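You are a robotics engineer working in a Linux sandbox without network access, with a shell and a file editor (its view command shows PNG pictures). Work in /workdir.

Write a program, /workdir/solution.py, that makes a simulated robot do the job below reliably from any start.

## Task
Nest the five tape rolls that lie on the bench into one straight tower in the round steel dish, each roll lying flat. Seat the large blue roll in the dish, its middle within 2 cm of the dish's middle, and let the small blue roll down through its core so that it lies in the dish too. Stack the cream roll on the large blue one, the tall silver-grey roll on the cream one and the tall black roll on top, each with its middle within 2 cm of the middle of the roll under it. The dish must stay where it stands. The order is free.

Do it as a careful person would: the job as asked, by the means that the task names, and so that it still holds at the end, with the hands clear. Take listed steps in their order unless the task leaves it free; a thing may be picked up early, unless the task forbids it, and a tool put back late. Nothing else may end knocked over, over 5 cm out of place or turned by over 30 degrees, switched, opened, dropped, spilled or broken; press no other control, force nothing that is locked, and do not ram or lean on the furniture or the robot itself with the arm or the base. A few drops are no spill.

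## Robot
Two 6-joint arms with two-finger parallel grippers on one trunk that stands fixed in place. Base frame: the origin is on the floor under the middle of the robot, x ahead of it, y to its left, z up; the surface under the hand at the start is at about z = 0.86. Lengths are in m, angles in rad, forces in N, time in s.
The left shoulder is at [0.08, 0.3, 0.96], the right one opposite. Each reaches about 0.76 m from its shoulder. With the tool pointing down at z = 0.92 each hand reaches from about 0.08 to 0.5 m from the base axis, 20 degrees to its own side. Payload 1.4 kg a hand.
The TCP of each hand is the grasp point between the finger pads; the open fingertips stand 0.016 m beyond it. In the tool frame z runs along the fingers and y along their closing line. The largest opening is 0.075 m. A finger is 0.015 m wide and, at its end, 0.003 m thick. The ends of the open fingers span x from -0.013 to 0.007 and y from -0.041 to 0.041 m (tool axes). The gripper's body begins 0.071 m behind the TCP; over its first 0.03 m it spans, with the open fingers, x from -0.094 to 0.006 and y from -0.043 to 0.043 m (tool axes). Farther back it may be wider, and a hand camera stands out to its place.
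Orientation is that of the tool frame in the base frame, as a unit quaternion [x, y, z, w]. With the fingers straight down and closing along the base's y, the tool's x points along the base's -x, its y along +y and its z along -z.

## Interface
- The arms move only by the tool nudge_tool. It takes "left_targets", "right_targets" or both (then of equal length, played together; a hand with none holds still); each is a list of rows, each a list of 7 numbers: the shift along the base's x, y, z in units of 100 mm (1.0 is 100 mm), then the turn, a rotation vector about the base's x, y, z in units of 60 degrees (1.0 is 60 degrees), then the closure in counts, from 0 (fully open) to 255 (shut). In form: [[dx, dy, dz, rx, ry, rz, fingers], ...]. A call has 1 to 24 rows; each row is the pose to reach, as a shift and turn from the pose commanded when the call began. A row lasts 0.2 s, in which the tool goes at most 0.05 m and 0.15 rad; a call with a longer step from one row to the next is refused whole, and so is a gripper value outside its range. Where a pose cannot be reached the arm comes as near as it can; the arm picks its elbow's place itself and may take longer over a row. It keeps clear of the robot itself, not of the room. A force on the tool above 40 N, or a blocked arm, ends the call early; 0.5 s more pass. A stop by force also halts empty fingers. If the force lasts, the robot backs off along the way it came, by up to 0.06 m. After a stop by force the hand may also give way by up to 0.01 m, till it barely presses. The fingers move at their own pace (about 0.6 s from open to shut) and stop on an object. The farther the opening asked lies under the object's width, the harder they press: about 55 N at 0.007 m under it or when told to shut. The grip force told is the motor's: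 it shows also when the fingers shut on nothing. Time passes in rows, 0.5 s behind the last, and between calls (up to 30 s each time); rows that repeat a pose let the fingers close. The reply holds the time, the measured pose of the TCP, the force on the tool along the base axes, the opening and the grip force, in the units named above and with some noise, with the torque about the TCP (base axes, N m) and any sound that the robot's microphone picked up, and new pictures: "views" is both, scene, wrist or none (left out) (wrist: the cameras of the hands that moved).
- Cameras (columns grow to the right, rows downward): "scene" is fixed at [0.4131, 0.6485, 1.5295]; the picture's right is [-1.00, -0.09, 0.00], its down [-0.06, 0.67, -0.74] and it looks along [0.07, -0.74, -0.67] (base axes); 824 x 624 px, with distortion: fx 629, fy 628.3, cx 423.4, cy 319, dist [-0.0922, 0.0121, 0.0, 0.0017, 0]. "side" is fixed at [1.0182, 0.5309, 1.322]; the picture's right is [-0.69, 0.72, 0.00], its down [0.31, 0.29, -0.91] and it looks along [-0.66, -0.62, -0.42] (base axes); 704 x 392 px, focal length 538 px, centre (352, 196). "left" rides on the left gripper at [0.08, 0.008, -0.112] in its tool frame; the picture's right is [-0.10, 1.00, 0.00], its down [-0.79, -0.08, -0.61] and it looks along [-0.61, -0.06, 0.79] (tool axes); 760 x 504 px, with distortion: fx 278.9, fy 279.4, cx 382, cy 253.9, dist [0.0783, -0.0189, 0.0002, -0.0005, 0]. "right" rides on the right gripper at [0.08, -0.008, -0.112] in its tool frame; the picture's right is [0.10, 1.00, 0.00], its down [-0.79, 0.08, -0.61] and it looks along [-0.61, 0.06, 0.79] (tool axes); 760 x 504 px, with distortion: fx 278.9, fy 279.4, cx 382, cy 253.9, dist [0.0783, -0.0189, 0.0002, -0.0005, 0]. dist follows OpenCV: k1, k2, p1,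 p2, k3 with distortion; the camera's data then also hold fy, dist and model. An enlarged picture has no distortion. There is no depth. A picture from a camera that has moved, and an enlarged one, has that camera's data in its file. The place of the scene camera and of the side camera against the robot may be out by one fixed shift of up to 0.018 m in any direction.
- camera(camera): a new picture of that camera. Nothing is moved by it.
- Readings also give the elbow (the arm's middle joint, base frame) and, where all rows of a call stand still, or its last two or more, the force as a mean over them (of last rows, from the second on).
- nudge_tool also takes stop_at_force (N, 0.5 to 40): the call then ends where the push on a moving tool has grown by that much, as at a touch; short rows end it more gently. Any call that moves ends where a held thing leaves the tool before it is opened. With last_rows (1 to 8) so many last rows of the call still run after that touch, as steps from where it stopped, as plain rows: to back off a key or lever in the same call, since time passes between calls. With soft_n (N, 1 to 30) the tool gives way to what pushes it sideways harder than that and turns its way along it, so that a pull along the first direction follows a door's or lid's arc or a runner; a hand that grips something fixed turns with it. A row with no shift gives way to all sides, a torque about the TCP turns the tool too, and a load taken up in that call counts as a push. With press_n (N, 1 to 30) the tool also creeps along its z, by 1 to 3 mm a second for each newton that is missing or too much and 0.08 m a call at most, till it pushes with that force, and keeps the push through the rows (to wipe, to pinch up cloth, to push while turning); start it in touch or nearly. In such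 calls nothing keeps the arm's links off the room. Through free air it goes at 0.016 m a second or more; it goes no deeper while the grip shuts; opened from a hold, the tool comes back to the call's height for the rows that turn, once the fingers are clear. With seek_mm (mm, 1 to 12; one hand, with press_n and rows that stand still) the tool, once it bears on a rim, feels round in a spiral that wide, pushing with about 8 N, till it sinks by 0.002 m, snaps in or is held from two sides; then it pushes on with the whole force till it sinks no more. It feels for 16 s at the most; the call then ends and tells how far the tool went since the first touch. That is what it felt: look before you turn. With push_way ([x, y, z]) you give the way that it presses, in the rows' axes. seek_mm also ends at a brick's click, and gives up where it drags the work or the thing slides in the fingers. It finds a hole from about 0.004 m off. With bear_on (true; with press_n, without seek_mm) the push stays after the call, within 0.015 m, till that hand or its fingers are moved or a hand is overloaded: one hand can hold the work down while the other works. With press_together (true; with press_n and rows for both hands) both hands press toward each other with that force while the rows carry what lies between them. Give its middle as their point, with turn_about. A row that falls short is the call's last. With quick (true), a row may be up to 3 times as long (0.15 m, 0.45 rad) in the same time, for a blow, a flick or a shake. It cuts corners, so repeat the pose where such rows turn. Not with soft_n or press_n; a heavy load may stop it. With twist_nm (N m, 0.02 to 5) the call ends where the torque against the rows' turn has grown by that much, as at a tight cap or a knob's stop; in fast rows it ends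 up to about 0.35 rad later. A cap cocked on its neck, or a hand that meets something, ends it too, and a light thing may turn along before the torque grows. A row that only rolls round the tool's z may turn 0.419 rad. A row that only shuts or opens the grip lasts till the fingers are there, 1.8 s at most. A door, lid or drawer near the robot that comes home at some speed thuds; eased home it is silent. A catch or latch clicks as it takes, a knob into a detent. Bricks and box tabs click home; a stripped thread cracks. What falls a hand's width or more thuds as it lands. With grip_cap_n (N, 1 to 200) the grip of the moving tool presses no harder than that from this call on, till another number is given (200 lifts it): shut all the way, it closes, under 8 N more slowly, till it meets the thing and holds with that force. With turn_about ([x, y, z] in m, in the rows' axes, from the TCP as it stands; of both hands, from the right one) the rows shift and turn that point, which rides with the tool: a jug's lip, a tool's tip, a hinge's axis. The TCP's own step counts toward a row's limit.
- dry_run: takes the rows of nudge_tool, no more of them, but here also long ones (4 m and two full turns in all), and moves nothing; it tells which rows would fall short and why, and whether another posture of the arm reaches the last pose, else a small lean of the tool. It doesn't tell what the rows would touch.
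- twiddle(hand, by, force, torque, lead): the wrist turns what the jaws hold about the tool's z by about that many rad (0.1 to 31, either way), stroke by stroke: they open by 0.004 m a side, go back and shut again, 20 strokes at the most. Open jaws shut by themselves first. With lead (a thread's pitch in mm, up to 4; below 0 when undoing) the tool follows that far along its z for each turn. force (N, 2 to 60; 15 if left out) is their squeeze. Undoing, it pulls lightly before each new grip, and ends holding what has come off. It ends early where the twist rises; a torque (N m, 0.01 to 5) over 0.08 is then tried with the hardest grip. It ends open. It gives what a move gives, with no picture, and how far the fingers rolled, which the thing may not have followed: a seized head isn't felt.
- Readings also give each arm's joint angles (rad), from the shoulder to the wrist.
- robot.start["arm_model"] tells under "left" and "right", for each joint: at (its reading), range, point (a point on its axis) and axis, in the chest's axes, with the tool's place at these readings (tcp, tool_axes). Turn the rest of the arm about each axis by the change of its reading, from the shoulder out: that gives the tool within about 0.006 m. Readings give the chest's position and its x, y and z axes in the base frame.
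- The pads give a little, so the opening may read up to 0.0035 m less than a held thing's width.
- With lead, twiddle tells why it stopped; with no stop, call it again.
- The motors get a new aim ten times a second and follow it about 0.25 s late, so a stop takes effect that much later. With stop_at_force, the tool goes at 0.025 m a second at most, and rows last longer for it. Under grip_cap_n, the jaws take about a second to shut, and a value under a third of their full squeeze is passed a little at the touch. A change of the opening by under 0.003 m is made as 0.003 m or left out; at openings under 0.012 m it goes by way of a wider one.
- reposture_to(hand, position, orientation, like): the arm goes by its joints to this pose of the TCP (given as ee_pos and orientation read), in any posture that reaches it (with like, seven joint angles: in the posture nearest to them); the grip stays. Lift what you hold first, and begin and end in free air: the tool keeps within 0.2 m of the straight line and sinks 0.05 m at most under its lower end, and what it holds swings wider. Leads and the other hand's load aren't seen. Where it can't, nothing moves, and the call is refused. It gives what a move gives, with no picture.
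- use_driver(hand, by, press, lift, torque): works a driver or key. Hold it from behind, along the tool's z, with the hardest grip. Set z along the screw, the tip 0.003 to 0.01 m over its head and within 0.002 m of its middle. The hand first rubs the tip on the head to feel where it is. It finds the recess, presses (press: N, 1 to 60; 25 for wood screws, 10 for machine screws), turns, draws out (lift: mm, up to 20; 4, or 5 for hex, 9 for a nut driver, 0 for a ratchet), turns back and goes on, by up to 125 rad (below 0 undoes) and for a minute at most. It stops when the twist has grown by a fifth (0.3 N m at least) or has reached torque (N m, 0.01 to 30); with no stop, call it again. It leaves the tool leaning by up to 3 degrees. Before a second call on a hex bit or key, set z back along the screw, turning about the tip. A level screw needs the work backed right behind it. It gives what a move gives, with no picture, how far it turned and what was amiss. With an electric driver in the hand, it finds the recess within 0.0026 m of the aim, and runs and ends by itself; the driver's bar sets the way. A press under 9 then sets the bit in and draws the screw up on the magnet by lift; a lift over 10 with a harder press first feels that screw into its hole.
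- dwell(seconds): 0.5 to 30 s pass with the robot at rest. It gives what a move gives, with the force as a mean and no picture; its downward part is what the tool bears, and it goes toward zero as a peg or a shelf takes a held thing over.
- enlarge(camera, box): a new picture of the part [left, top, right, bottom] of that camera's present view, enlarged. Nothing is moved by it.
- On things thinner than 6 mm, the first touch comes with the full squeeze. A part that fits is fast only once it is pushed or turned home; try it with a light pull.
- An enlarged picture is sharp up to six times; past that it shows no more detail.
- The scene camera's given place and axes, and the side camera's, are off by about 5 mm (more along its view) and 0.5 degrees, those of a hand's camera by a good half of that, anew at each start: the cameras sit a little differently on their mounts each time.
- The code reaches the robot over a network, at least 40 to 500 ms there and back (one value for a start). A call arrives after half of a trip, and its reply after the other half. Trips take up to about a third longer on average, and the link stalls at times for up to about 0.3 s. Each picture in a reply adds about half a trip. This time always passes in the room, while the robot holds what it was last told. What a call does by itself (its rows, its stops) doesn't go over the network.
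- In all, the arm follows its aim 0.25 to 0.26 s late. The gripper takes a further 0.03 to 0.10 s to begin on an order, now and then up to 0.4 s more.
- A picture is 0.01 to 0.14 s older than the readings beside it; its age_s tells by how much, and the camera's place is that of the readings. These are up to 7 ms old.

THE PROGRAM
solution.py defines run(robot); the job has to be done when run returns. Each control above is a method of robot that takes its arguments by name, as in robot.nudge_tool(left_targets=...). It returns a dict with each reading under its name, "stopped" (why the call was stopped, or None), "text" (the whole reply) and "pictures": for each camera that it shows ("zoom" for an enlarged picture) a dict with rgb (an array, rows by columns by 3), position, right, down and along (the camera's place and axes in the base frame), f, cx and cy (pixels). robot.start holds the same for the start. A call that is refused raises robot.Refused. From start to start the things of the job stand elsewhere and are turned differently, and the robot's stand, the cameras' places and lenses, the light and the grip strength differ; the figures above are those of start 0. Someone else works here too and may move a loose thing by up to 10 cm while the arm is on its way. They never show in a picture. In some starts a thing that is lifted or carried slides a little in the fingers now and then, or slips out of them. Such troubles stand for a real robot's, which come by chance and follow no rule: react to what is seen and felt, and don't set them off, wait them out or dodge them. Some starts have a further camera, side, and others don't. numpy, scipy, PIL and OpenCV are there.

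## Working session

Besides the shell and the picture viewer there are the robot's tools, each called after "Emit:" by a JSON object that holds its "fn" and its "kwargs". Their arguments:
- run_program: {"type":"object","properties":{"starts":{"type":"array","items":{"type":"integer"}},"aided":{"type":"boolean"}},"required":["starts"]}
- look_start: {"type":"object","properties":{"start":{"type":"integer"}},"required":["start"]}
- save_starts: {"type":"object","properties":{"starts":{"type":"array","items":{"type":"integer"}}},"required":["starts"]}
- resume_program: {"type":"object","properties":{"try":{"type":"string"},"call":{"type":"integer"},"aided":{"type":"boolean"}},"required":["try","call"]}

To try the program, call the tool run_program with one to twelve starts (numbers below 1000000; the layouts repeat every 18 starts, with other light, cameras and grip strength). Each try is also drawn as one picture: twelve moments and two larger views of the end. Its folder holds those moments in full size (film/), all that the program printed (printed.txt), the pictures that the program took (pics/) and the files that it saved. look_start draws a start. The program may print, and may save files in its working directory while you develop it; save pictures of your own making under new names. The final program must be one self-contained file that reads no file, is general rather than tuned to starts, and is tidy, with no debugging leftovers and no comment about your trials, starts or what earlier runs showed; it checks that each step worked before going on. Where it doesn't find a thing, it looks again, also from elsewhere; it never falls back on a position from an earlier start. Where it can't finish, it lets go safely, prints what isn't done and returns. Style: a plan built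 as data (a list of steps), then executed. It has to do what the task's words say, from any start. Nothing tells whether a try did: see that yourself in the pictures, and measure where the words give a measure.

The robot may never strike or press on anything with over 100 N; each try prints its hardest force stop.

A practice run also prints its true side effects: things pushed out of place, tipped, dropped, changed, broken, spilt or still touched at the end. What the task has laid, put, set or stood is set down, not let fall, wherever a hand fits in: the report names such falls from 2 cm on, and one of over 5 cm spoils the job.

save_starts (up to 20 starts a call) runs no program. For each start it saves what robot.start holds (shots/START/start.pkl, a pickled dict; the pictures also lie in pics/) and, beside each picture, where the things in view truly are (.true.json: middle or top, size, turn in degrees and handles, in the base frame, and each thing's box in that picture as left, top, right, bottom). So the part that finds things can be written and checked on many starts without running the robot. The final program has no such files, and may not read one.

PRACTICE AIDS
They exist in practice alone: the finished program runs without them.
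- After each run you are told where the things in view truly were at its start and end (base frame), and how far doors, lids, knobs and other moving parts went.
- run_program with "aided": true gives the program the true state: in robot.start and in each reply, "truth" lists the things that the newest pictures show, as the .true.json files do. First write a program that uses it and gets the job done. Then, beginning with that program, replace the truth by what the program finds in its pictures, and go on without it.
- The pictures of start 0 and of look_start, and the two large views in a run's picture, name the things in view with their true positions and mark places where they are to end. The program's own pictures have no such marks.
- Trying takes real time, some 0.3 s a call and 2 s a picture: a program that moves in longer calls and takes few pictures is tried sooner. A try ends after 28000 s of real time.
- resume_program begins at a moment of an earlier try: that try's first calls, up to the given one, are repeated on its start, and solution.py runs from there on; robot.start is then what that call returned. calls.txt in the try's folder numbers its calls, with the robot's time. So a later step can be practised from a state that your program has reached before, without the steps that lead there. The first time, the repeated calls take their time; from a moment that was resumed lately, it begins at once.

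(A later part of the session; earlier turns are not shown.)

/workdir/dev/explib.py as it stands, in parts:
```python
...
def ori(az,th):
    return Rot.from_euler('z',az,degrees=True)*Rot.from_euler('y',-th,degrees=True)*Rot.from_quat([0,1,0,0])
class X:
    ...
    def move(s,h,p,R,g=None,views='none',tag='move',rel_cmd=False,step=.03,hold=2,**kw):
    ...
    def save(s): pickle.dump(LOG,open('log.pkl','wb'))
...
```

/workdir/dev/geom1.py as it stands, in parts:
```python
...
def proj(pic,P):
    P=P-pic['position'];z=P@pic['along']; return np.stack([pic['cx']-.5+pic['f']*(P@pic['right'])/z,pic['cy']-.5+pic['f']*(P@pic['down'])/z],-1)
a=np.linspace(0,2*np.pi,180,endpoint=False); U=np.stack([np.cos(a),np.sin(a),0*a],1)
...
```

View /workdir/m0.png

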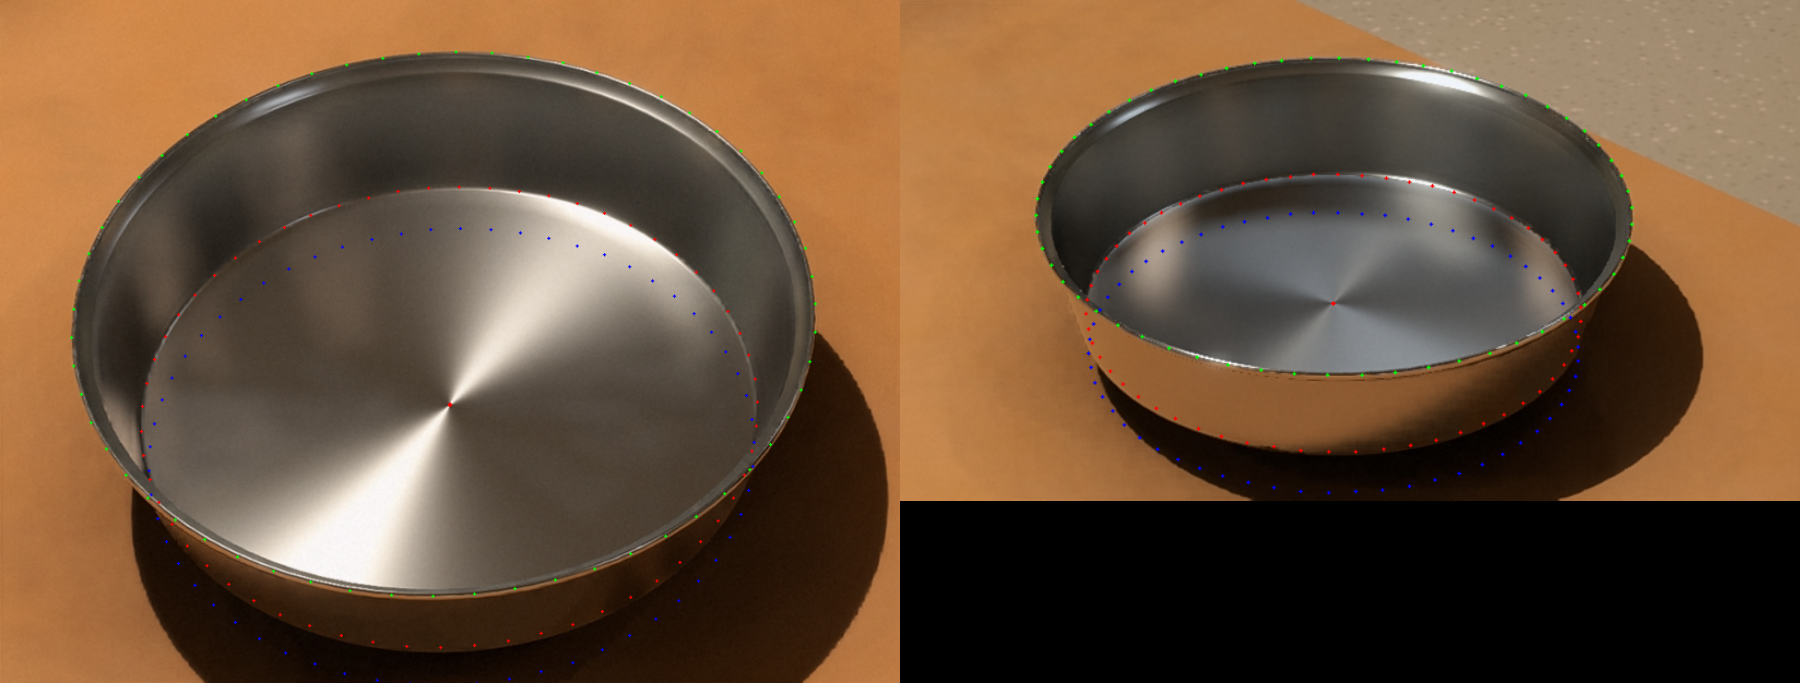

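```bash
cd /workdir; cat > dev/vis.py <<'E'
from dataclasses import dataclass, replace

import cv2
import numpy as np
from scipy.spatial.transform import Rotation as Rot

UP = np.array([0.0, 0.0, 1.0])
BENCH_Z = 0.86


def unit(v):
    return v / np.maximum(np.linalg.norm(v, axis=-1, keepdims=True), 1e-9)


@dataclass(frozen=True)
class Shape:
    name: str
    radius: float
    height: float
    bore: float
    core: float = 0.0


DISH = Shape("dish", 0.075, 0.030, 0.0633)
BLUE = Shape("blue", 0.056, 0.025, 0.038, 0.041)
SMALL = Shape("small", 0.031, 0.019, 0.0173, 0.0204)
CREAM = Shape("cream", 0.056, 0.025, 0.038, 0.041)
GREY = Shape("grey", 0.0575, 0.048, 0.038, 0.041)
BLACK = Shape("black", 0.0575, 0.048, 0.038, 0.041)
SHAPES = (BLUE, DISH, SMALL, CREAM, GREY, BLACK)

RIM, CORE, BORE, WALL, FLOOR = range(5)


class View:
    BINS = 8

    def __init__(self, picture):
        self.origin = np.array(picture["position"], float)
        self.axes = np.array([picture[k] for k in ("right", "down", "along")], float)
        self.focal = np.array([picture["f"], picture.get("fy", picture["f"])])
        self.centre = np.array([picture["cx"], picture["cy"]]) - 0.5
        self.dist = np.array(picture.get("dist", np.zeros(5)), float)
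        self.rgb = picture["rgb"]
        self.size = np.array(self.rgb.shape[1::-1])
        red, green, blue = cv2.split(np.log(cv2.GaussianBlur(self.rgb.astype(np.float32), (0, 0), 0.7) + 20))
        self.tone = cv2.merge([(red + green + blue) / 3, red - blue])
        self.hidden = np.zeros(self.rgb.shape[:2], np.uint8)
        self.gaps = self.edge_distances()

    def edge_distances(self):
        dx, dy = (cv2.Sobel(self.tone, cv2.CV_32F, *o) * 125 for o in ((1, 0), (0, 1)))
        second = dx[..., 1] ** 2 + dy[..., 1] ** 2 > dx[..., 0] ** 2 + dy[..., 0] ** 2
        dx, dy = (np.where(second, d[..., 1], d[..., 0]) for d in (dx, dy))
        edges = cv2.Canny(dx.astype(np.int16), dy.astype(np.int16), 18, 36, L2gradient=True) > 0
        turn = np.arctan2(dy, dx) / np.pi * self.BINS
        maps = []
        for k in range(self.BINS):
            near = edges & (np.abs((turn - k + self.BINS / 2) % self.BINS - self.BINS / 2) < 0.95)
            maps.append(cv2.distanceTransform((~near).astype(np.uint8), cv2.DIST_L2, 3))
        return np.array(maps)

    def project(self, points):
        local = (points - self.origin) @ self.axes.T
        flat = local[..., :2] / np.maximum(local[..., 2:], 1e-3)
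        x, y = flat[..., 0], flat[..., 1]
        k1, k2, p1, p2, k3 = self.dist
        r2 = np.minimum(x * x + y * y, 3.0)
        gain = 1 + r2 * (k1 + r2 * (k2 + r2 * k3)) + 2 * (p1 * y + p2 * x)
        return np.stack([x * gain + p2 * r2, y * gain + p1 * r2], -1) * self.focal + self.centre

    def pixels(self, uv):
        """Whole-pixel columns and rows, and which of them the picture really shows."""
        inside = ((uv > 2) & (uv < self.size - 3)).all(-1)
        u, v = np.moveaxis(np.rint(np.clip(uv, 0, self.size - 1)).astype(int), -1, 0)
        return u, v, inside & (self.hidden[v, u] == 0)

    def sample(self, uv):
        uv = uv.astype(np.float32)
        return cv2.remap(self.tone, uv[..., 0], uv[..., 1], cv2.INTER_LINEAR, borderMode=cv2.BORDER_REPLICATE)


def outline(shape, tops, axes, eye, count):
    """Points on the visible edges for many poses: points, tangents, kinds, visibility."""
    tops, axes = tops[:, None], axes[:, None]
    rise = ((eye - tops) * axes).sum(-1, keepdims=True)
    level = eye - tops - rise * axes
    away = np.linalg.norm(level, axis=-1, keepdims=True)
    front = unit(level + 1e-9)
    side = np.cross(axes, front)
    facing = np.arccos(np.minimum(shape.radius / np.maximum(away, 1e-6), 1.0))
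    parts = []

    def arc(radius, drop, angles, kind, seen):
        radial = np.cos(angles) * front + np.sin(angles) * side
        parts.append((tops + radius * radial - drop * axes, np.cross(axes, radial), kind, seen))

    full = (np.arange(count)[None, :, None] + 0.5) * 2 * np.pi / count - np.pi
    half = np.linspace(-0.95, 0.95, count // 2)[None, :, None]
    arc(shape.radius, 0, full, RIM, (rise > 0) | (np.abs(full) < facing))
    if shape.core:
        steep = rise > 0.1 * away
        arc(shape.core, 0, full, CORE, steep)
        arc(shape.bore, 0, full, BORE, steep)
        arc(shape.radius, shape.height, half * facing, WALL, facing > 0.3)
        drops = np.linspace(0.15, 0.85, max(2, round(count * shape.height / 0.4)))[None, :, None] * shape.height
        for sign in (-1, 1):
            radial = np.cos(facing) * front + sign * np.sin(facing) * side
            parts.append((tops + shape.radius * radial - drops * axes, sign * axes, WALL, facing > 0.6))
    else:
        share = shape.height / np.maximum(rise + shape.height, shape.height)
        across = np.hypot((1 - share) * shape.bore * np.cos(full) + share * away,
                          (1 - share) * shape.bore * np.sin(full))
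        arc(shape.bore, shape.height, full, FLOOR, across < shape.radius - 0.004)
    points = np.concatenate([p for p, _, _, _ in parts], 1)
    tangents = np.concatenate([np.broadcast_to(t, p.shape) for p, t, _, _ in parts], 1)
    kinds = np.concatenate([np.full(p.shape[1], k) for p, _, k, _ in parts])
    seen = np.concatenate([np.broadcast_to(s[..., 0], p.shape[:2]) for p, _, _, s in parts], 1)
    return points, tangents, kinds, seen


def trace(view, shape, tops, axes, count):
    points, tangents, kinds, seen = outline(shape, tops, axes, view.origin, count)
    uv = view.project(points)
    along = unit(view.project(points + 1e-4 * tangents) - uv)
    return points, uv, np.stack([-along[..., 1], along[..., 0]], -1), kinds, seen


def chamfer(view, shape, tops, axes, slack):
    scores = []
    for k in range(0, len(tops), 2000):
        _, uv, normals, _, seen = trace(view, shape, tops[k:k + 2000], axes[k:k + 2000], 24)
        u, v, shown = view.pixels(uv)
        bins = np.rint(np.arctan2(normals[..., 1], normals[..., 0]) / np.pi * view.BINS).astype(int) % view.BINS
        hits = np.exp(-0.5 * (view.gaps[bins, v, u] / slack) ** 2)
        scores.append((hits * (seen & shown)).sum(1) / (0.6 * (seen & shown).sum(1) + 0.4 * seen.sum(1) + 1))
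    return np.concatenate(scores)


def edge_offsets(view, shape, uv, normals, kinds, reach):
    steps = np.arange(-reach - 1, reach + 1.01, 0.5)
    profile = view.sample(uv[:, None] + steps[None, :, None] * normals[:, None])
    slope = (profile[:, 2:] - profile[:, :-2])
    steps = steps[1:-1]
    light, warm = slope[..., 0], slope[..., 1]
    strength = np.hypot(light, warm)
    core, bore = kinds == CORE, kinds == BORE
    darker = shape.name in ("blue", "small", "black")
    strength[core] = np.hypot(np.maximum(-light if darker else 0 * light, 0), np.maximum(-warm, 0))[core]
    strength[bore] = np.hypot(np.maximum(light, 0), np.maximum(-warm, 0) * (light > -0.02))[bore]
    mid = strength[:, 1:-1]
    peaks = (mid >= strength[:, :-2]) & (mid > strength[:, 2:]) & (mid > 0.015)
    merit = peaks * mid / (mid + 0.06) * np.exp(-0.5 * (steps[1:-1] / (0.7 * reach)) ** 2)
    best, rows = merit.argmax(1), np.arange(len(uv))
    a, b, c = (strength[rows, best + k] for k in range(3))
    return steps[best + 1] + 0.25 * (a - c) / np.minimum(a - 2 * b + c, -1e-6), peaks[rows, best]


def refine(view, shape, top, axis, prior, reaches=(6, 4, 3, 2, 2, 1.5)):
    top0, axis0, sig_p, sig_a = prior
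    for reach in reaches:
        points, uv, normals, kinds, seen = (a[0] if a.ndim > 1 else a for a in trace(view, shape, top[None], axis[None], 96))
        total = seen.sum()
        use = seen & view.pixels(uv)[2]
        if use.sum() < 20:
            return None
        points, uv, normals, kinds = points[use], uv[use], normals[use], kinds[use]
        offsets, found = edge_offsets(view, shape, uv, normals, kinds, reach)
        e1 = unit(np.cross(axis, [0.3, 0.9, 0.1]))
        hinges = np.array([e1, np.cross(axis, e1)])
        motions = [np.broadcast_to(d, points.shape) for d in np.eye(3)] + [np.cross(h, points - top) for h in hinges]
        jac = np.stack([((view.project(points + 1e-5 * m) - uv) * normals).sum(1) / 1e-5 for m in motions], 1)
        pull = np.r_[top0 - top, hinges @ np.cross(axis, axis0)]
        stiff = 1 / np.r_[np.broadcast_to(sig_p, 3), sig_a, sig_a] ** 2
        step = np.zeros(5)
        for scale in (reach, reach / 2, reach / 3, reach / 3):
            weight = found / (1 + ((offsets - jac @ step) / scale) ** 2) ** 2 * 0.15 / max(scale, 0.5) ** 2
            normal = jac.T @ (jac * weight[:, None]) + np.diag(stiff)
            step = np.linalg.solve(normal, jac.T @ (weight * offsets) + stiff * pull)
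        top, axis = top + step[:3], Rot.from_rotvec(step[3:] @ hinges).apply(axis)
    hit = found * np.exp(-0.5 * ((offsets - jac @ step) / 0.7) ** 2)
    cov = np.linalg.inv(normal)
    return dict(top=top, axis=axis, match=hit.mean(), shown=use.sum() / total, sd=np.sqrt(np.diag(cov)),
                by=[round(float(hit[kinds == k].mean()), 2) for k in np.unique(kinds)], uv=uv, hit=hit)


def tones(view, shape, top, axis):
    e1 = unit(np.cross(axis, [0.3, 0.9, 0.1]))
    a = np.linspace(0, 2 * np.pi, 48, endpoint=False)[:, None]
    radial = np.cos(a) * e1 + np.sin(a) * np.cross(axis, e1)
    radii = [(shape.bore + shape.core) / 2, (shape.core + shape.radius) / 2] if shape.core else [.03, .06]
    return np.median(view.sample(view.project(top + np.array(radii)[:, None, None] * radial)), 1)
E
cat > dev/t_scene.py <<'E'
import sys,pickle,json,time; sys.path.insert(0,'dev')
from vis import *
for s in range(18):
    d=pickle.load(open(f'shots/{s}/start.pkl','rb')); T=json.load(open(f'shots/{s}/pics/000_scene.true.json'))['things']
    t0=time.time(); v=View(d['pictures']['scene']); out=v.rgb[:,:,::-1].copy()
    X,Y=np.meshgrid(np.arange(.28,.82,.005),np.arange(-.62,.62,.005))
    bench=np.median(v.sample(v.project(np.dstack([X,Y,0*X+.86])[40:200,35:80])).reshape(-1,2),0)
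    print('==',s,'bench',np.round(bench,2))
    for sh,th in zip(SHAPES,T):
        z=th['foot_top_z'][1]; tr=np.r_[th['centre'][:2],z]
        tops=np.stack([X.ravel(),Y.ravel(),0*X.ravel()+z],1); axes=np.tile(UP,(len(tops),1))
        sc=chamfer(v,sh,tops,axes,1.5)
        near=np.linalg.norm(tops-tr,axis=1)<.035
        other=np.all([np.linalg.norm(tops[:,:2]-t['centre'][:2],axis=1)>.06 for t in T[:6]],0)
        k=np.where(near,sc,0).argmax(); j=np.where(other,sc,0).argmax()
        f=refine(v,sh,tops[k],UP,(tops[k],UP,.012,.01),(3,2,2,1.5,1.5)); g=refine(v,sh,tops[j],UP,(tops[j],UP,.012,.01),(3,2,2,1.5,1.5))
        tn=tones(v,sh,f['top'],f['axis'])
        print('%6s ch %.2f (%.2f) match %.2f (%.2f)'%(sh.name,sc[k],sc[j],f['match'],g['match']),f['by'],np.round((f['top']-tr)*1e3,1),'tape-bench',np.round(tn[1]-bench,2),'tape-core',np.round(tn[1]-tn[0],2))
    print(round(time.time()-t0,1))
E
python3 dev/t_scene.py
```

```text
== 0 bench [4.82 0.83]
  blue ch 0.82 (0.46) match 0.72 (0.37) [0.84, 0.67, 0.72, 0.61] [-14.   -2.7  -3.5] tape-bench [-0.3  -1.52] tape-core [-0.31 -0.85]
  dish ch 0.82 (0.45) match 0.76 (0.48) [0.85, 0.62] [-13.5  -2.   -2.8] tape-bench [-0.48 -0.65] tape-core [-0.18 -0.03]
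 small ch 0.86 (0.53) match 0.69 (0.46) [0.9, 0.72, 0.62, 0.42] [-13.6  -2.8  -3.6] tape-bench [-0.29 -1.41] tape-core [-0.17 -0.65]
 cream ch 0.60 (0.46) match 0.69 (0.35) [0.85, 0.28, 0.8, 0.88] [-12.7  -2.1  -1.5] tape-bench [ 0.38 -0.58] tape-core [ 0.31 -0.14]
  grey ch 0.62 (0.46) match 0.71 (0.35) [0.91, 0.42, 0.76, 0.76] [-12.9  -2.5  -1.4] tape-bench [ 0.47 -0.7 ] tape-core [ 0.2  -0.22]
 black ch 0.77 (0.46) match 0.67 (0.37) [0.88, 0.59, 0.56, 0.66] [-14.2  -5.2  -5. ] tape-bench [-0.78 -0.66] tape-core [-0.69 -0.17]
5.4
== 1 bench [5.03 0.85]
  blue ch 0.79 (0.55) match 0.84 (0.45) [0.9, 0.74, 0.95, 0.7] [ 2.3 -7.7 -8.8] tape-bench [-0.28 -1.6 ] tape-core [-0.4  -0.92]
  dish ch 0.71 (0.54) match 0.81 (0.52) [0.83, 0.79] [ 4.4 -7.1 -9.1] tape-bench [-0.66 -0.65] tape-core [-0.19  0.02]
 small ch 0.84 (0.63) match 0.84 (0.47) [0.91, 0.76, 0.89, 0.76] [  2.1  -6.8 -10.9] tape-bench [-0.28 -1.62] tape-core [-0.4  -0.93]
 cream ch 0.74 (0.55) match 0.66 (0.36) [0.88, 0.28, 0.84, 0.61] [  9.4 -13.9  -5.2] tape-bench [ 0.36 -0.55] tape-core [ 0.25 -0.12]
  grey ch 0.76 (0.59) match 0.72 (0.45) [0.95, 0.17, 0.93, 0.84] [  8.2 -11.7  -7.4] tape-bench [ 0.39 -0.72] tape-core [ 0.17 -0.16]
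 black ch 0.74 (0.59) match 0.86 (0.46) [0.93, 0.89, 0.77, 0.82] [ 0.8 -8.8 -7. ] tape-bench [-0.72 -0.74] tape-core [-0.92 -0.24]
5.2
== 2 bench [4.97 0.8 ]
  blue ch 0.81 (0.47) match 0.74 (0.30) [0.87, 0.61, 0.83, 0.63] [  8.9 -16.1  -3.3] tape-bench [-0.26 -1.46] tape-core [-0.29 -0.8 ]
  dish ch 0.81 (0.42) match 0.71 (0.47) [0.83, 0.5] [  7.7 -12.9   1.8] tape-bench [-0.37 -0.61] tape-core [-0.27 -0.02]
 small ch 0.85 (0.56) match 0.69 (0.45) [0.87, 0.65, 0.67, 0.49] [  9.8 -19.8  -4.9] tape-bench [-0.43 -1.31] tape-core [-0.14 -0.61]
 cream ch 0.56 (0.47) match 0.52 (0.29) [0.7, 0.1, 0.62, 0.73] [  8.9 -14.2   0.6] tape-bench [ 0.37 -0.58] tape-core [ 0.37 -0.13]
  grey ch 0.72 (0.43) match 0.62 (0.34) [0.89, 0.08, 0.71, 0.83] [  8.5 -14.9   3. ] tape-bench [ 0.4 -0.7] tape-core [ 0.19 -0.2 ]
 black ch 0.87 (0.43) match 0.70 (0.36) [0.95, 0.58, 0.63, 0.6] [ 11.7 -26.2  -9.8] tape-bench [-0.71 -0.65] tape-core [-0.68 -0.23]
5.7
== 3 bench [4.85 0.88]
  blue ch 0.82 (0.55) match 0.84 (0.52) [0.88, 0.72, 0.95, 0.78] [ 1.2 -8.8 -3.8] tape-bench [-0.25 -1.56] tape-core [-0.38 -0.92]
  dish ch 0.80 (0.47) match 0.80 (0.49) [0.86, 0.68] [ 0.8 -4.7 -6.5] tape-bench [-0.62 -0.63] tape-core [-0.04 -0.  ]
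 small ch 0.83 (0.63) match 0.85 (0.48) [0.91, 0.81, 0.9, 0.74] [  1.9 -10.3  -2.9] tape-bench [-0.16 -1.51] tape-core [-0.37 -0.85]
 cream ch 0.84 (0.55) match 0.74 (0.46) [0.9, 0.28, 0.97, 0.88] [  4.5 -11.8  -0.2] tape-bench [ 0.38 -0.57] tape-core [ 0.25 -0.12]
  grey ch 0.84 (0.53) match 0.73 (0.35) [0.94, 0.18, 0.93, 0.91] [  4.2 -10.9  -1.5] tape-bench [ 0.42 -0.72] tape-core [ 0.17 -0.17]
 black ch 0.87 (0.53) match 0.89 (0.43) [0.95, 0.85, 0.9, 0.84] [ 1.2 -9.6 -3.6] tape-bench [-0.57 -0.76] tape-core [-0.8  -0.25]
5.4
== 4 bench [5.02 0.8 ]
  blue ch 0.81 (0.49) match 0.80 (0.40) [0.82, 0.68, 0.96, 0.71] [ 12.8   8.5 -10.3] tape-bench [-0.31 -1.59] tape-core [-0.4  -0.95]
  dish ch 0.72 (0.47) match 0.74 (0.47) [0.8, 0.64] [16.7  8.3 -6.4] tape-bench [-0.54 -0.64] tape-core [-0.23  0.01]
 small ch 0.79 (0.52) match 0.83 (0.38) [0.92, 0.74, 0.95, 0.67] [ 13.5   8.  -10.3] tape-bench [-0.44 -1.47] tape-core [-0.33 -0.86]
 cream ch 0.62 (0.49) match 0.51 (0.33) [0.64, 0.07, 0.57, 0.89] [20.1  6.6 -0.1] tape-bench [ 0.2  -0.59] tape-core [ 0.25 -0.08]
  grey ch 0.54 (0.57) match 0.55 (0.38) [0.65, 0.1, 0.75, 0.75] [18.7  7.1 -2. ] tape-bench [ 0.14 -0.69] tape-core [ 0.18 -0.17]
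 black ch 0.69 (0.57) match 0.69 (0.45) [0.8, 0.59, 0.68, 0.7] [13.5  6.8 -8.3] tape-bench [-0.61 -0.73] tape-core [-0.71 -0.25]
5.4
== 5 bench [4.86 0.86]
  blue ch 0.79 (0.58) match 0.73 (0.45) [0.8, 0.67, 0.82, 0.56] [ 9.1 -5.9 -0.2] tape-bench [-0.26 -1.5 ] tape-core [-0.29 -0.83]
  dish ch 0.78 (0.55) match 0.70 (0.50) [0.76, 0.61] [ 9.8 -7.2  2.6] tape-bench [-0.46 -0.56] tape-core [-0.07 -0.01]
 small ch 0.80 (0.62) match 0.71 (0.46) [0.85, 0.72, 0.8, 0.32] [10.1 -6.3  3.9] tape-bench [-0.25 -1.35] tape-core [-0.18 -0.66]
 cream ch 0.85 (0.58) match 0.68 (0.39) [0.89, 0.14, 0.95, 0.81] [10.2 -7.1  6.1] tape-bench [ 0.38 -0.58] tape-core [ 0.26 -0.1 ]
  grey ch 0.83 (0.62) match 0.69 (0.44) [0.75, 0.2, 0.94, 0.92] [ 8.8 -3.   2.4] tape-bench [ 0.36 -0.7 ] tape-core [ 0.21 -0.18]
 black ch 0.81 (0.62) match 0.80 (0.48) [0.97, 0.66, 0.81, 0.75] [ 7.9 -4.5 -8.2] tape-bench [-0.53 -0.73] tape-core [-0.63 -0.25]
5.2
== 6 bench [4.86 0.82]
  blue ch 0.86 (0.43) match 0.85 (0.36) [0.84, 0.88, 0.9, 0.73] [14.8 -0.4 -3.4] tape-bench [-0.3  -1.57] tape-core [-0.37 -0.86]
  dish ch 0.80 (0.48) match 0.80 (0.50) [0.79, 0.8] [14.7 -0.7 -8.2] tape-bench [-0.38 -0.66] tape-core [-0.03 -0.01]
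 small ch 0.81 (0.54) match 0.80 (0.48) [0.87, 0.77, 0.89, 0.57] [12.6  0.4 -9.2] tape-bench [-0.29 -1.57] tape-core [-0.37 -0.84]
 cream ch 0.86 (0.43) match 0.72 (0.32) [0.96, 0.2, 0.97, 0.79] [16.9 -2.  -6.1] tape-bench [ 0.39 -0.58] tape-core [ 0.26 -0.11]
  grey ch 0.78 (0.47) match 0.67 (0.34) [0.97, 0.1, 0.94, 0.68] [15.2 -0.4 -8.3] tape-bench [ 0.39 -0.74] tape-core [ 0.17 -0.18]
 black ch 0.82 (0.47) match 0.89 (0.37) [0.96, 0.88, 0.9, 0.78] [11.2 -0.4 -8.1] tape-bench [-0.43 -0.69] tape-core [-0.68 -0.21]
5.4
== 7 bench [5.15 0.85]
  blue ch 0.82 (0.54) match 0.76 (0.48) [0.77, 0.75, 0.85, 0.62] [  4.2   7.2 -11.4] tape-bench [-0.25 -1.49] tape-core [-0.3  -0.82]
  dish ch 0.77 (0.49) match 0.72 (0.48) [0.73, 0.7] [ 8.5  3.2 -6.8] tape-bench [-0.51 -0.54] tape-core [-0.16 -0.01]
 small ch 0.78 (0.62) match 0.74 (0.50) [0.89, 0.78, 0.78, 0.35] [ 5.3  5.8 -8.8] tape-bench [-0.2  -1.44] tape-core [-0.3  -0.72]
 cream ch 0.85 (0.54) match 0.71 (0.42) [0.97, 0.09, 0.95, 0.89] [ 7.1  3.9 -8.3] tape-bench [ 0.31 -0.57] tape-core [ 0.25 -0.09]
  grey ch 0.82 (0.56) match 0.67 (0.44) [0.94, 0.09, 0.84, 0.86] [ 6.8  3.8 -9.8] tape-bench [ 0.33 -0.65] tape-core [ 0.17 -0.15]
 black ch 0.87 (0.56) match 0.81 (0.47) [0.88, 0.86, 0.78, 0.72] [  3.7   7.6 -11.9] tape-bench [-0.43 -0.74] tape-core [-0.56 -0.24]
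5.8
== 8 bench [4.84 0.8 ]
  blue ch 0.66 (0.58) match 0.59 (0.39) [0.68, 0.46, 0.76, 0.37] [-3.1 11.  -8.3] tape-bench [-0.29 -1.48] tape-core [-0.25 -0.81]
  dish ch 0.79 (0.55) match 0.71 (0.55) [0.78, 0.61] [-1.6  7.2 -1.9] tape-bench [-0.46 -0.56] tape-core [-0.1  -0.01]
 small ch 0.80 (0.58) match 0.73 (0.44) [0.89, 0.78, 0.77, 0.35] [-1.   7.1  0.6] tape-bench [-0.19 -1.37] tape-core [-0.2  -0.64]
 cream ch 0.87 (0.58) match 0.73 (0.34) [0.91, 0.22, 0.95, 0.89] [-1.2  6.7  1.2] tape-bench [ 0.31 -0.59] tape-core [ 0.26 -0.09]
  grey ch 0.72 (0.55) match 0.60 (0.41) [0.74, 0.15, 0.76, 0.83] [-2.   5.6  2. ] tape-bench [ 0.33 -0.68] tape-core [ 0.22 -0.17]
 black ch 0.84 (0.55) match 0.80 (0.42) [0.95, 0.73, 0.8, 0.72] [ -2.4  10.6 -11.1] tape-bench [-0.34 -0.75] tape-core [-0.48 -0.27]
5.1
== 9 bench [5.01 0.79]
  blue ch 0.85 (0.52) match 0.83 (0.41) [0.9, 0.64, 0.93, 0.87] [-14.1   0.2  -6.6] tape-bench [-0.3  -1.55] tape-core [-0.32 -0.88]
  dish ch 0.86 (0.45) match 0.81 (0.45) [0.89, 0.64] [-14.5  11.   -1. ] tape-bench [-0.43 -0.61] tape-core [-0.14 -0.01]
 small ch 0.80 (0.53) match 0.77 (0.35) [0.87, 0.81, 0.63, 0.76] [-13.    5.9  -3.7] tape-bench [-0.27 -1.44] tape-core [-0.28 -0.66]
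 cream ch 0.70 (0.52) match 0.67 (0.35) [0.93, 0.14, 0.87, 0.79] [-15.2  11.8   0.8] tape-bench [ 0.44 -0.59] tape-core [ 0.29 -0.13]
  grey ch 0.73 (0.46) match 0.75 (0.31) [0.88, 0.48, 0.82, 0.84] [-15.8  10.9  -0.1] tape-bench [ 0.53 -0.69] tape-core [ 0.14 -0.24]
 black ch 0.88 (0.46) match 0.78 (0.40) [0.96, 0.62, 0.72, 0.85] [-10.7  -1.3  -7.4] tape-bench [-0.76 -0.65] tape-core [-0.7  -0.16]
5.1
== 10 bench [4.89 0.84]
  blue ch 0.83 (0.57) match 0.81 (0.45) [0.9, 0.66, 0.89, 0.8] [12.8 -2.5 -5.9] tape-bench [-0.31 -1.55] tape-core [-0.3  -0.84]
  dish ch 0.89 (0.46) match 0.81 (0.53) [0.88, 0.66] [12.   6.3  0.3] tape-bench [-0.47 -0.64] tape-core [-0.11 -0.02]
 small ch 0.84 (0.58) match 0.78 (0.47) [0.95, 0.76, 0.68, 0.71] [13.9  2.5 -2.2] tape-bench [-0.31 -1.43] tape-core [-0.17 -0.68]
 cream ch 0.76 (0.57) match 0.65 (0.44) [0.81, 0.18, 0.91, 0.75] [11.7  7.5  2.1] tape-bench [ 0.37 -0.6 ] tape-core [ 0.31 -0.13]
  grey ch 0.73 (0.51) match 0.79 (0.38) [0.9, 0.55, 0.89, 0.85] [11.4  8.3  4.4] tape-bench [ 0.43 -0.72] tape-core [ 0.2  -0.24]
 black ch 0.88 (0.51) match 0.79 (0.46) [0.94, 0.66, 0.75, 0.82] [14.9 -3.3 -5. ] tape-bench [-0.78 -0.69] tape-core [-0.7  -0.18]
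5.2
== 11 bench [4.87 0.85]
  blue ch 0.66 (0.53) match 0.72 (0.51) [0.73, 0.59, 0.76, 0.86] [ -4.4 -16.4  -6.8] tape-bench [-0.26 -1.54] tape-core [-0.33 -0.89]
  dish ch 0.83 (0.50) match 0.77 (0.51) [0.84, 0.65] [ -0.1 -18.6  -3.2] tape-bench [-0.49 -0.62] tape-core [-0.18  0.01]
 small ch 0.84 (0.56) match 0.83 (0.53) [0.84, 0.88, 0.91, 0.56] [ -0.9 -19.8   2.2] tape-bench [-0.18 -1.36] tape-core [-0.26 -0.69]
 cream ch 0.82 (0.53) match 0.73 (0.48) [0.97, 0.15, 0.97, 0.88] [  2.1 -18.3  -2.8] tape-bench [ 0.35 -0.6 ] tape-core [ 0.25 -0.11]
  grey ch 0.79 (0.53) match 0.72 (0.41) [0.94, 0.13, 0.94, 0.9] [  2.9 -19.7  -3.5] tape-bench [ 0.31 -0.75] tape-core [ 0.15 -0.19]
 black ch 0.84 (0.53) match 0.88 (0.47) [0.96, 0.84, 0.92, 0.79] [ -3.8 -18.4  -2.4] tape-bench [-0.43 -0.75] tape-core [-0.67 -0.25]
5.3
== 12 bench [5.19 0.77]
  blue ch 0.74 (0.50) match 0.82 (0.44) [0.87, 0.71, 0.95, 0.7] [ 0.1 17.6 -3.9] tape-bench [-0.3  -1.57] tape-core [-0.37 -0.91]
  dish ch 0.78 (0.58) match 0.77 (0.51) [0.81, 0.68] [-1.6 23.  -7.2] tape-bench [-0.69 -0.62] tape-core [-0.04 -0.05]
 small ch 0.82 (0.57) match 0.87 (0.45) [0.89, 0.8, 0.92, 0.88] [-0.1 17.5 -5.3] tape-bench [-0.66 -1.46] tape-core [-0.27 -0.83]
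 cream ch 0.69 (0.50) match 0.64 (0.38) [0.83, 0.18, 0.78, 0.83] [ 4.5 15.5 -0. ] tape-bench [ 0.28 -0.59] tape-core [ 0.28 -0.16]
  grey ch 0.84 (0.51) match 0.73 (0.36) [0.87, 0.28, 0.97, 0.84] [ 4.4 19.4 -2.8] tape-bench [ 0.18 -0.7 ] tape-core [ 0.21 -0.18]
 black ch 0.76 (0.51) match 0.89 (0.44) [0.93, 0.87, 0.87, 0.86] [-0.4 16.1 -3. ] tape-bench [-0.62 -0.75] tape-core [-0.77 -0.25]
5.5
== 13 bench [4.77 0.81]
  blue ch 0.77 (0.48) match 0.71 (0.39) [0.81, 0.61, 0.9, 0.4] [ 4.6 -2.8 -6.4] tape-bench [-0.19 -1.45] tape-core [-0.28 -0.8 ]
  dish ch 0.79 (0.42) match 0.75 (0.40) [0.8, 0.66] [ 8.4 -6.6  0.2] tape-bench [-0.44 -0.59] tape-core [-0.01  0.01]
 small ch 0.84 (0.54) match 0.71 (0.38) [0.87, 0.75, 0.69, 0.4] [ 5.2 -6.1 -2.9] tape-bench [-0.68 -1.25] tape-core [-0.16 -0.57]
 cream ch 0.89 (0.48) match 0.73 (0.31) [0.93, 0.18, 0.96, 0.93] [10.7 -7.1  3.9] tape-bench [ 0.37 -0.57] tape-core [ 0.26 -0.1 ]
  grey ch 0.66 (0.48) match 0.51 (0.25) [0.61, 0.17, 0.64, 0.65] [11.8 -3.6 -1.6] tape-bench [ 0.2  -0.61] tape-core [ 0.29 -0.11]
 black ch 0.86 (0.48) match 0.81 (0.32) [0.91, 0.7, 0.81, 0.82] [ 3.1 -4.6 -7.5] tape-bench [-0.3  -0.74] tape-core [-0.47 -0.27]
5.5
== 14 bench [4.88 0.76]
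  blue ch 0.78 (0.54) match 0.75 (0.40) [0.82, 0.63, 0.92, 0.54] [-3.6 -5.3 -6.5] tape-bench [-0.27 -1.53] tape-core [-0.31 -0.86]
  dish ch 0.75 (0.46) match 0.72 (0.48) [0.77, 0.63] [ 1.5 -8.1 -3.7] tape-bench [-0.41 -0.54] tape-core [-0.07 -0.02]
 small ch 0.76 (0.54) match 0.76 (0.44) [0.88, 0.74, 0.82, 0.49] [-0.9 -9.  -0.2] tape-bench [-0.23 -1.4 ] tape-core [-0.24 -0.72]
 cream ch 0.84 (0.54) match 0.70 (0.36) [0.92, 0.13, 0.96, 0.87] [ 3.7 -6.8 -4.4] tape-bench [ 0.3  -0.59] tape-core [ 0.25 -0.09]
  grey ch 0.80 (0.52) match 0.68 (0.34) [0.92, 0.1, 0.89, 0.86] [ 3.8 -7.7 -5.4] tape-bench [ 0.34 -0.73] tape-core [ 0.16 -0.17]
 black ch 0.88 (0.52) match 0.81 (0.42) [0.94, 0.74, 0.79, 0.78] [-4.3 -7.9 -4.3] tape-bench [-0.35 -0.76] tape-core [-0.55 -0.27]
5.4
== 15 bench [5.   0.76]
  blue ch 0.80 (0.58) match 0.75 (0.46) [0.77, 0.72, 0.89, 0.57] [ 4.7 11.1 -8.2] tape-bench [-0.28 -1.55] tape-core [-0.33 -0.85]
  dish ch 0.75 (0.46) match 0.69 (0.49) [0.63, 0.79] [ 6.8 10.9 -6. ] tape-bench [-0.38 -0.62] tape-core [-0.15 -0.03]
 small ch 0.85 (0.56) match 0.74 (0.40) [0.88, 0.72, 0.83, 0.39] [ 4.  12.7 -8.4] tape-bench [-0.27 -1.49] tape-core [-0.3  -0.78]
 cream ch 0.88 (0.58) match 0.71 (0.41) [0.93, 0.14, 0.96, 0.84] [ 7.2  8.2 -1. ] tape-bench [ 0.32 -0.59] tape-core [ 0.24 -0.09]
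  grey ch 0.87 (0.57) match 0.67 (0.40) [0.93, 0.14, 0.88, 0.78] [ 5.2 10.6 -2. ] tape-bench [ 0.37 -0.68] tape-core [ 0.19 -0.16]
 black ch 0.88 (0.57) match 0.83 (0.43) [0.96, 0.76, 0.81, 0.8] [  2.8  12.4 -13.3] tape-bench [-0.38 -0.73] tape-core [-0.58 -0.26]
5.3
== 16 bench [4.92 0.82]
  blue ch 0.70 (0.45) match 0.70 (0.37) [0.69, 0.8, 0.62, 0.69] [-7.8  5.3 -3.2] tape-bench [-0.36 -1.54] tape-core [-0.31 -0.86]
  dish ch 0.87 (0.46) match 0.85 (0.44) [0.9, 0.76] [-6.9  2.9 -7.2] tape-bench [-0.43 -0.64] tape-core [-0.2   0.03]
 small ch 0.80 (0.58) match 0.81 (0.54) [0.87, 0.78, 0.84, 0.73] [-9.6  1.  -8.9] tape-bench [-0.27 -1.56] tape-core [-0.36 -0.86]
 cream ch 0.48 (0.45) match 0.46 (0.30) [0.68, 0.07, 0.51, 0.62] [-0.4  4.6  1.5] tape-bench [ 0.32 -0.6 ] tape-core [0.5  0.05]
  grey ch 0.58 (0.44) match 0.68 (0.33) [0.85, 0.51, 0.57, 0.84] [-2.9  1.2 -4.3] tape-bench [ 0.1  -0.68] tape-core [ 0.21 -0.23]
 black ch 0.90 (0.44) match 0.85 (0.40) [0.93, 0.81, 0.82, 0.85] [-12.7  -2.6 -12.1] tape-bench [-0.76 -0.72] tape-core [-0.84 -0.22]
5.4
== 17 bench [4.83 0.83]
  blue ch 0.81 (0.57) match 0.73 (0.39) [0.81, 0.68, 0.81, 0.53] [ 4.5  6.9 -2. ] tape-bench [-0.24 -1.49] tape-core [-0.28 -0.81]
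  dish ch 0.71 (0.46) match 0.72 (0.44) [0.76, 0.64] [ 6.3  5.9 -1.8] tape-bench [-0.54 -0.59] tape-core [-0.04 -0.04]
 small ch 0.80 (0.61) match 0.71 (0.47) [0.8, 0.75, 0.69, 0.51] [6.3 5.5 1.2] tape-bench [-0.27 -1.37] tape-core [-0.25 -0.68]
 cream ch 0.85 (0.57) match 0.71 (0.37) [0.9, 0.15, 0.94, 0.93] [8.  5.2 1. ] tape-bench [ 0.31 -0.58] tape-core [ 0.26 -0.08]
  grey ch 0.80 (0.57) match 0.67 (0.36) [0.88, 0.12, 0.84, 0.91] [8.  5.8 0.5] tape-bench [ 0.42 -0.71] tape-core [ 0.15 -0.17]
 black ch 0.82 (0.57) match 0.80 (0.39) [0.95, 0.74, 0.75, 0.76] [ 4.   7.1 -3.8] tape-bench [-0.3  -0.76] tape-core [-0.43 -0.26]
5.2
```

```bash
cd /workdir; cat dev/explib.py > solution.py; cat >> solution.py <<'E'
def run(robot):
    x=X(robot); rng=np.random.default_rng(1)
    T=robot.start['truth'][:6]; C=[np.array(t['centre']) for t in T]
    cm=[]
    def mv(h,p,R,**k):
        import io,contextlib
        with contextlib.redirect_stdout(io.StringIO()):
            r=x.move(h,p,R,rel_cmd=True,**k)
        r['cmd']=(h,x.cmd[h][0].copy(),x.cmd[h][1].as_quat())
        if 'out of reach' in r['text']: print('short',h,p)
    for h in ('left','right'):
        p,R=x.cmd[h]; mv(h,p+[0,0,.09],ori(0,10))
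    def pol(h,r,az,z):
        b=np.array([.06,.3 if h=='left' else -.3]); a=np.radians(az)
        return np.r_[b+r*np.array([np.cos(a),np.sin(a)]),z]
    for h,sg in (('right',1),('left',-1)):
        for r,az,z,th,ph in ((.36,10,.99,10,0),(.42,15,1.02,25,0),(.45,0,.97,25,20),(.50,5,.98,35,0),(.56,10,1.0,48,0),(.50,25,1.0,35,-20),(.44,35,1.0,25,0),(.52,35,1.03,45,0),(.40,20,.98,15,25),(.38,0,1.0,15,0)):
            mv(h,pol(h,r,sg*az,z),ori(sg*(az+ph),th),views='wrist',tag='look',hold=3)
        p0=pol(h,.55,sg*25,1.0); R=ori(sg*25,42); mv(h,p0,R)
        for k in range(24):
            d=rng.normal(size=3); d*=rng.choice([.003,.008,.02])/np.linalg.norm(d)
            mv(h,.7*x.cmd[h][0]+.3*p0+d,R,hold=1 if k%2 else 3)
        mv(h,pol(h,.3,-sg*20,1.0),ori(-sg*20,15))
    x.save()
E
```

```text
(no output)
```

Emit:
{"fn": "run_program", "kwargs": {"starts": [2,12,15], "aided": true}}

```text
start 2: the program ran to its end; ended at 127 s after 74 calls; force stops 0; side effects: none; picture: runs/004_start2/film.png
truly, at the start (base frame, m): masking tape middle [0.484, -0.099, 0.872], turned -93.0 degrees; screw dish middle [0.54, 0.05, 0.881], turned -90.0 degrees; insulating tape middle [0.662, -0.19, 0.869], turned 24.0 degrees; masking tape middle [0.468, 0.245, 0.872], turned -10.0 degrees; duct tape middle [0.61, 0.33, 0.884], turned -90.0 degrees; duct tape middle [0.672, -0.35, 0.884], turned 20.0 degrees; 3 x 8 mm tapping screw middle [0.717, -0.084, 0.862], turned 15.0 degrees; 3 x 8 mm flange screw middle [0.724, -0.082, 0.863], turned 158.0 degrees; 3 x 8 mm tapping screw middle [0.702, -0.055, 0.862], turned -12.0 degrees; input selector middle [0.725, -0.52, 0.891], turned to -55.0 degrees (shut -55.0, open 55.0); 3 x 4 mm tapping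 screw middle [0.722, -0.071, 0.863], turned -90.0 degrees; 3 x 6 mm flange screw middle [0.705, -0.038, 0.862], turned 58.0 degrees; wire basket middle [0.535, 0.64, 0.897], turned -90.0 degrees; drip tray middle [0.535, 0.64, 0.868], turned -90.0 degrees; 3 x 6 mm countersunk screw middle [0.698, -0.023, 0.862], turned 124.0 degrees; 2.5 x 6 mm tapping screw middle [0.714, -0.044, 0.862], turned -37.0 degrees
truly, at the end (base frame, m): masking tape middle [0.484, -0.099, 0.872], turned -93.0 degrees; screw dish middle [0.54, 0.05, 0.881], turned -90.0 degrees; insulating tape middle [0.662, -0.19, 0.869], turned 24.0 degrees; masking tape middle [0.468, 0.245, 0.872], turned -10.0 degrees; duct tape middle [0.61, 0.33, 0.884], turned -90.0 degrees; duct tape middle [0.672, -0.35, 0.884], turned 20.0 degrees; felt oil applicator middle [0.48, -0.66, 0.886], turned -90.0 degrees; wire basket middle [0.535, 0.64, 0.897], turned -90.0 degrees; drip tray middle [0.535, 0.64, 0.868], turned -90.0 degrees; sponge middle [0.71, 0.38, 0.876]; bath start key middle [0.698, 0.565, 0.901], slid to -0.0 (shut 0.0, open 0.002); tin of oiled felt middle [0.58, -0.705, 0.866], turned -90.0 degrees; input selector middle [0.725, -0.52, 0.891], turned to -55.0 degrees (shut -55.0, open 55.0); flat screwdriver middle [0.675, -0.63, 0.875], turned -87.0 degrees; volume knob middle [0.725, -0.585, 0.891], turned to -135.0 degrees (shut -135.0, open 135.0); drive pulley middle [0.7, 0.185, 0.867], turned -90.0 degrees
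truly, parts that move: input selector turns from -55 (shut) to 55 (open) degrees: -55 at the start, -55 to -55 on the way, -55 at the end; joint cross turns from -40 (shut) to 40 (open) degrees: -30.9 at the start, -30.9 to -30.9 on the way, -30.9 at the end; joint yoke turns from -40 (shut) to 40 (open) degrees: 2.2 at the start, 2.2 to 2.2 on the way, 2.2 at the end; outer nylon roller turns from 0 (shut) to 360 (open) degrees: 0 at the start, 0 to 0 on the way, 0 at the end; volume knob turns from -135 (shut) to 135 (open) degrees: -135 at the start, -135 to -135 on the way, -135 at the end; bath start key slides from 0 (shut) to 2 (open) mm: -0 at the start, -0 to -0 on the way, -0 at the end

start 12: the program ran to its end; ended at 137 s after 74 calls; force stops 0; side effects: none; picture: runs/004_start12/film.png
truly, at the start (base frame, m): masking tape middle [0.471, -0.117, 0.872], turned -9.0 degrees; screw dish middle [0.422, 0.072, 0.881], turned -99.0 degrees; insulating tape middle [0.62, -0.166, 0.869], turned 57.0 degrees; masking tape middle [0.419, 0.242, 0.872], turned -78.0 degrees; duct tape middle [0.508, 0.453, 0.884], turned 146.0 degrees; duct tape middle [0.581, -0.288, 0.884], turned -84.0 degrees; sponge middle [0.66, 0.38, 0.876]; drive pulley middle [0.65, 0.185, 0.867], turned -90.0 degrees; brass gear middle [0.68, 0.24, 0.866], turned -90.0 degrees; stripped tape transport middle [0.665, 0.1, 0.868], turned -87.0 degrees; nylon pinion middle [0.71, 0.175, 0.866], turned -90.0 degrees; wire basket middle [0.485, 0.64, 0.897], turned -90.0 degrees; drip tray middle [0.485, 0.64, 0.868], turned -90.0 degrees; bath start key middle [0.648, 0.565, 0.901], slid to -0.0 (shut 0.0, open 0.002); felt oil applicator middle [0.43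, -0.66, 0.886], turned -90.0 degrees; 3 x 6 mm tapping screw middle [0.658, 0.014, 0.862], turned -98.0 degrees
truly, at the end (base frame, m): masking tape middle [0.471, -0.117, 0.872], turned -9.0 degrees; screw dish middle [0.422, 0.072, 0.881], turned -99.0 degrees; insulating tape middle [0.62, -0.166, 0.869], turned 57.0 degrees; masking tape middle [0.419, 0.242, 0.872], turned -78.0 degrees; duct tape middle [0.508, 0.453, 0.884], turned 146.0 degrees; duct tape middle [0.565, -0.339, 0.884], turned -84.0 degrees; felt oil applicator middle [0.43, -0.66, 0.886], turned -90.0 degrees; wire basket middle [0.485, 0.64, 0.897], turned -90.0 degrees; drip tray middle [0.485, 0.64, 0.868], turned -90.0 degrees; sponge middle [0.66, 0.38, 0.876]; bath start key middle [0.648, 0.565, 0.901], slid to -0.0 (shut 0.0, open 0.002); input selector middle [0.675, -0.52, 0.891], turned to -55.0 degrees (shut -55.0, open 55.0); flat screwdriver middle [0.625, -0.63, 0.875], turned -87.0 degrees; tin of oiled felt middle [0.53, -0.705, 0.866], turned -90.0 degrees; volume knob middle [0.675, -0.585, 0.891], turned to -135.0 degrees (shut -135.0, open 135.0); brass gear middle [0.68, 0.24, 0.866], turned -90.0 degrees
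truly, parts that move: bath start key slides from 0 (shut) to 2 (open) mm: -0 at the start, -0 to -0 on the way, -0 at the end; input selector turns from -55 (shut) to 55 (open) degrees: -55 at the start, -55 to -55 on the way, -55 at the end; volume knob turns from -135 (shut) to 135 (open) degrees: -135 at the start, -135 to -135 on the way, -135 at the end

start 15: the program ran to its end; ended at 154 s after 74 calls; force stops 0; side effects: none; picture: runs/004_start15/film.png
truly, at the start (base frame, m): masking tape middle [0.491, -0.175, 0.872], turned 6.0 degrees; screw dish middle [0.471, 0.006, 0.881], turned 69.0 degrees; insulating tape middle [0.644, -0.048, 0.869], turned -29.0 degrees; masking tape middle [0.482, 0.179, 0.872], turned 90.0 degrees; duct tape middle [0.548, 0.342, 0.884], turned -82.0 degrees; duct tape middle [0.684, -0.396, 0.884], turned 21.0 degrees; sponge middle [0.71, 0.33, 0.876]; wire basket middle [0.535, 0.59, 0.897], turned -90.0 degrees; drip tray middle [0.535, 0.59, 0.868], turned -90.0 degrees; drive pulley middle [0.7, 0.135, 0.867], turned -90.0 degrees; brass gear middle [0.73, 0.19, 0.866], turned -90.0 degrees; 3 x 10 mm flange screw middle [0.735, -0.173, 0.863], turned 41.0 degrees; push rivet middle [0.724, -0.144, 0.863], turned -37.0 degrees; 3 x 8 mm flange screw middle [0.724, -0.132, 0.863], turned 158.0 degrees; bath start key middle [0.698, 0.515, 0.901], slid to -0.0 (shut 0.0, open 0.002); 3.5 x 8 mm mushroom head screw middle [0.749, -0.153, 0.863], turned -58.0 degrees
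truly, at the end (base frame, m): masking tape middle [0.491, -0.175, 0.872], turned 6.0 degrees; screw dish middle [0.471, 0.006, 0.881], turned 69.0 degrees; insulating tape middle [0.644, -0.048, 0.869], turned -29.0 degrees; masking tape middle [0.482, 0.179, 0.872], turned 90.0 degrees; duct tape middle [0.548, 0.342, 0.884], turned -82.0 degrees; duct tape middle [0.684, -0.396, 0.884], turned 21.0 degrees; wire basket middle [0.535, 0.59, 0.897], turned -90.0 degrees; drip tray middle [0.535, 0.59, 0.868], turned -90.0 degrees; felt oil applicator middle [0.48, -0.71, 0.886], turned -90.0 degrees; bath start key middle [0.698, 0.515, 0.901], slid to -0.0 (shut 0.0, open 0.002); sponge middle [0.71, 0.33, 0.876]; jug of deionised water middle [0.54, 0.77, 0.994], turned 0.0 degrees; bath timer middle [0.692, 0.61, 0.895], turned to 0.0 degrees (shut -45.0, open 45.0); input selector middle [0.725, -0.57, 0.891], turned to -55.0 degrees (shut -55.0, open 55.0); lid middle [0.54, 0.77, 1.12], turned 0.0 degrees; flat screwdriver middle [0.675, -0.68, 0.875], turned -87.0 degrees
truly, parts that move: bath start key slides from 0 (shut) to 2 (open) mm: -0 at the start, -0 to -0 on the way, -0 at the end; joint cross turns from -40 (shut) to 40 (open) degrees: -30.9 at the start, -30.9 to -30.9 on the way, -30.9 at the end; joint yoke turns from -40 (shut) to 40 (open) degrees: 2.2 at the start, 2.2 to 2.2 on the way, 2.2 at the end; outer nylon roller turns from 0 (shut) to 360 (open) degrees: 0 at the start, 0 to 0 on the way, 0 at the end; input selector turns from -55 (shut) to 55 (open) degrees: -55 at the start, -55 to -55 on the way, -55 at the end; bath lid turns from 0 (shut) to 100 (open) degrees: -0 at the start, -0 to -0 on the way, -0 at the end; bath timer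 turns from -45 (shut) to 45 (open) degrees: 0 at the start, 0 to 0 on the way, 0 at the end
```

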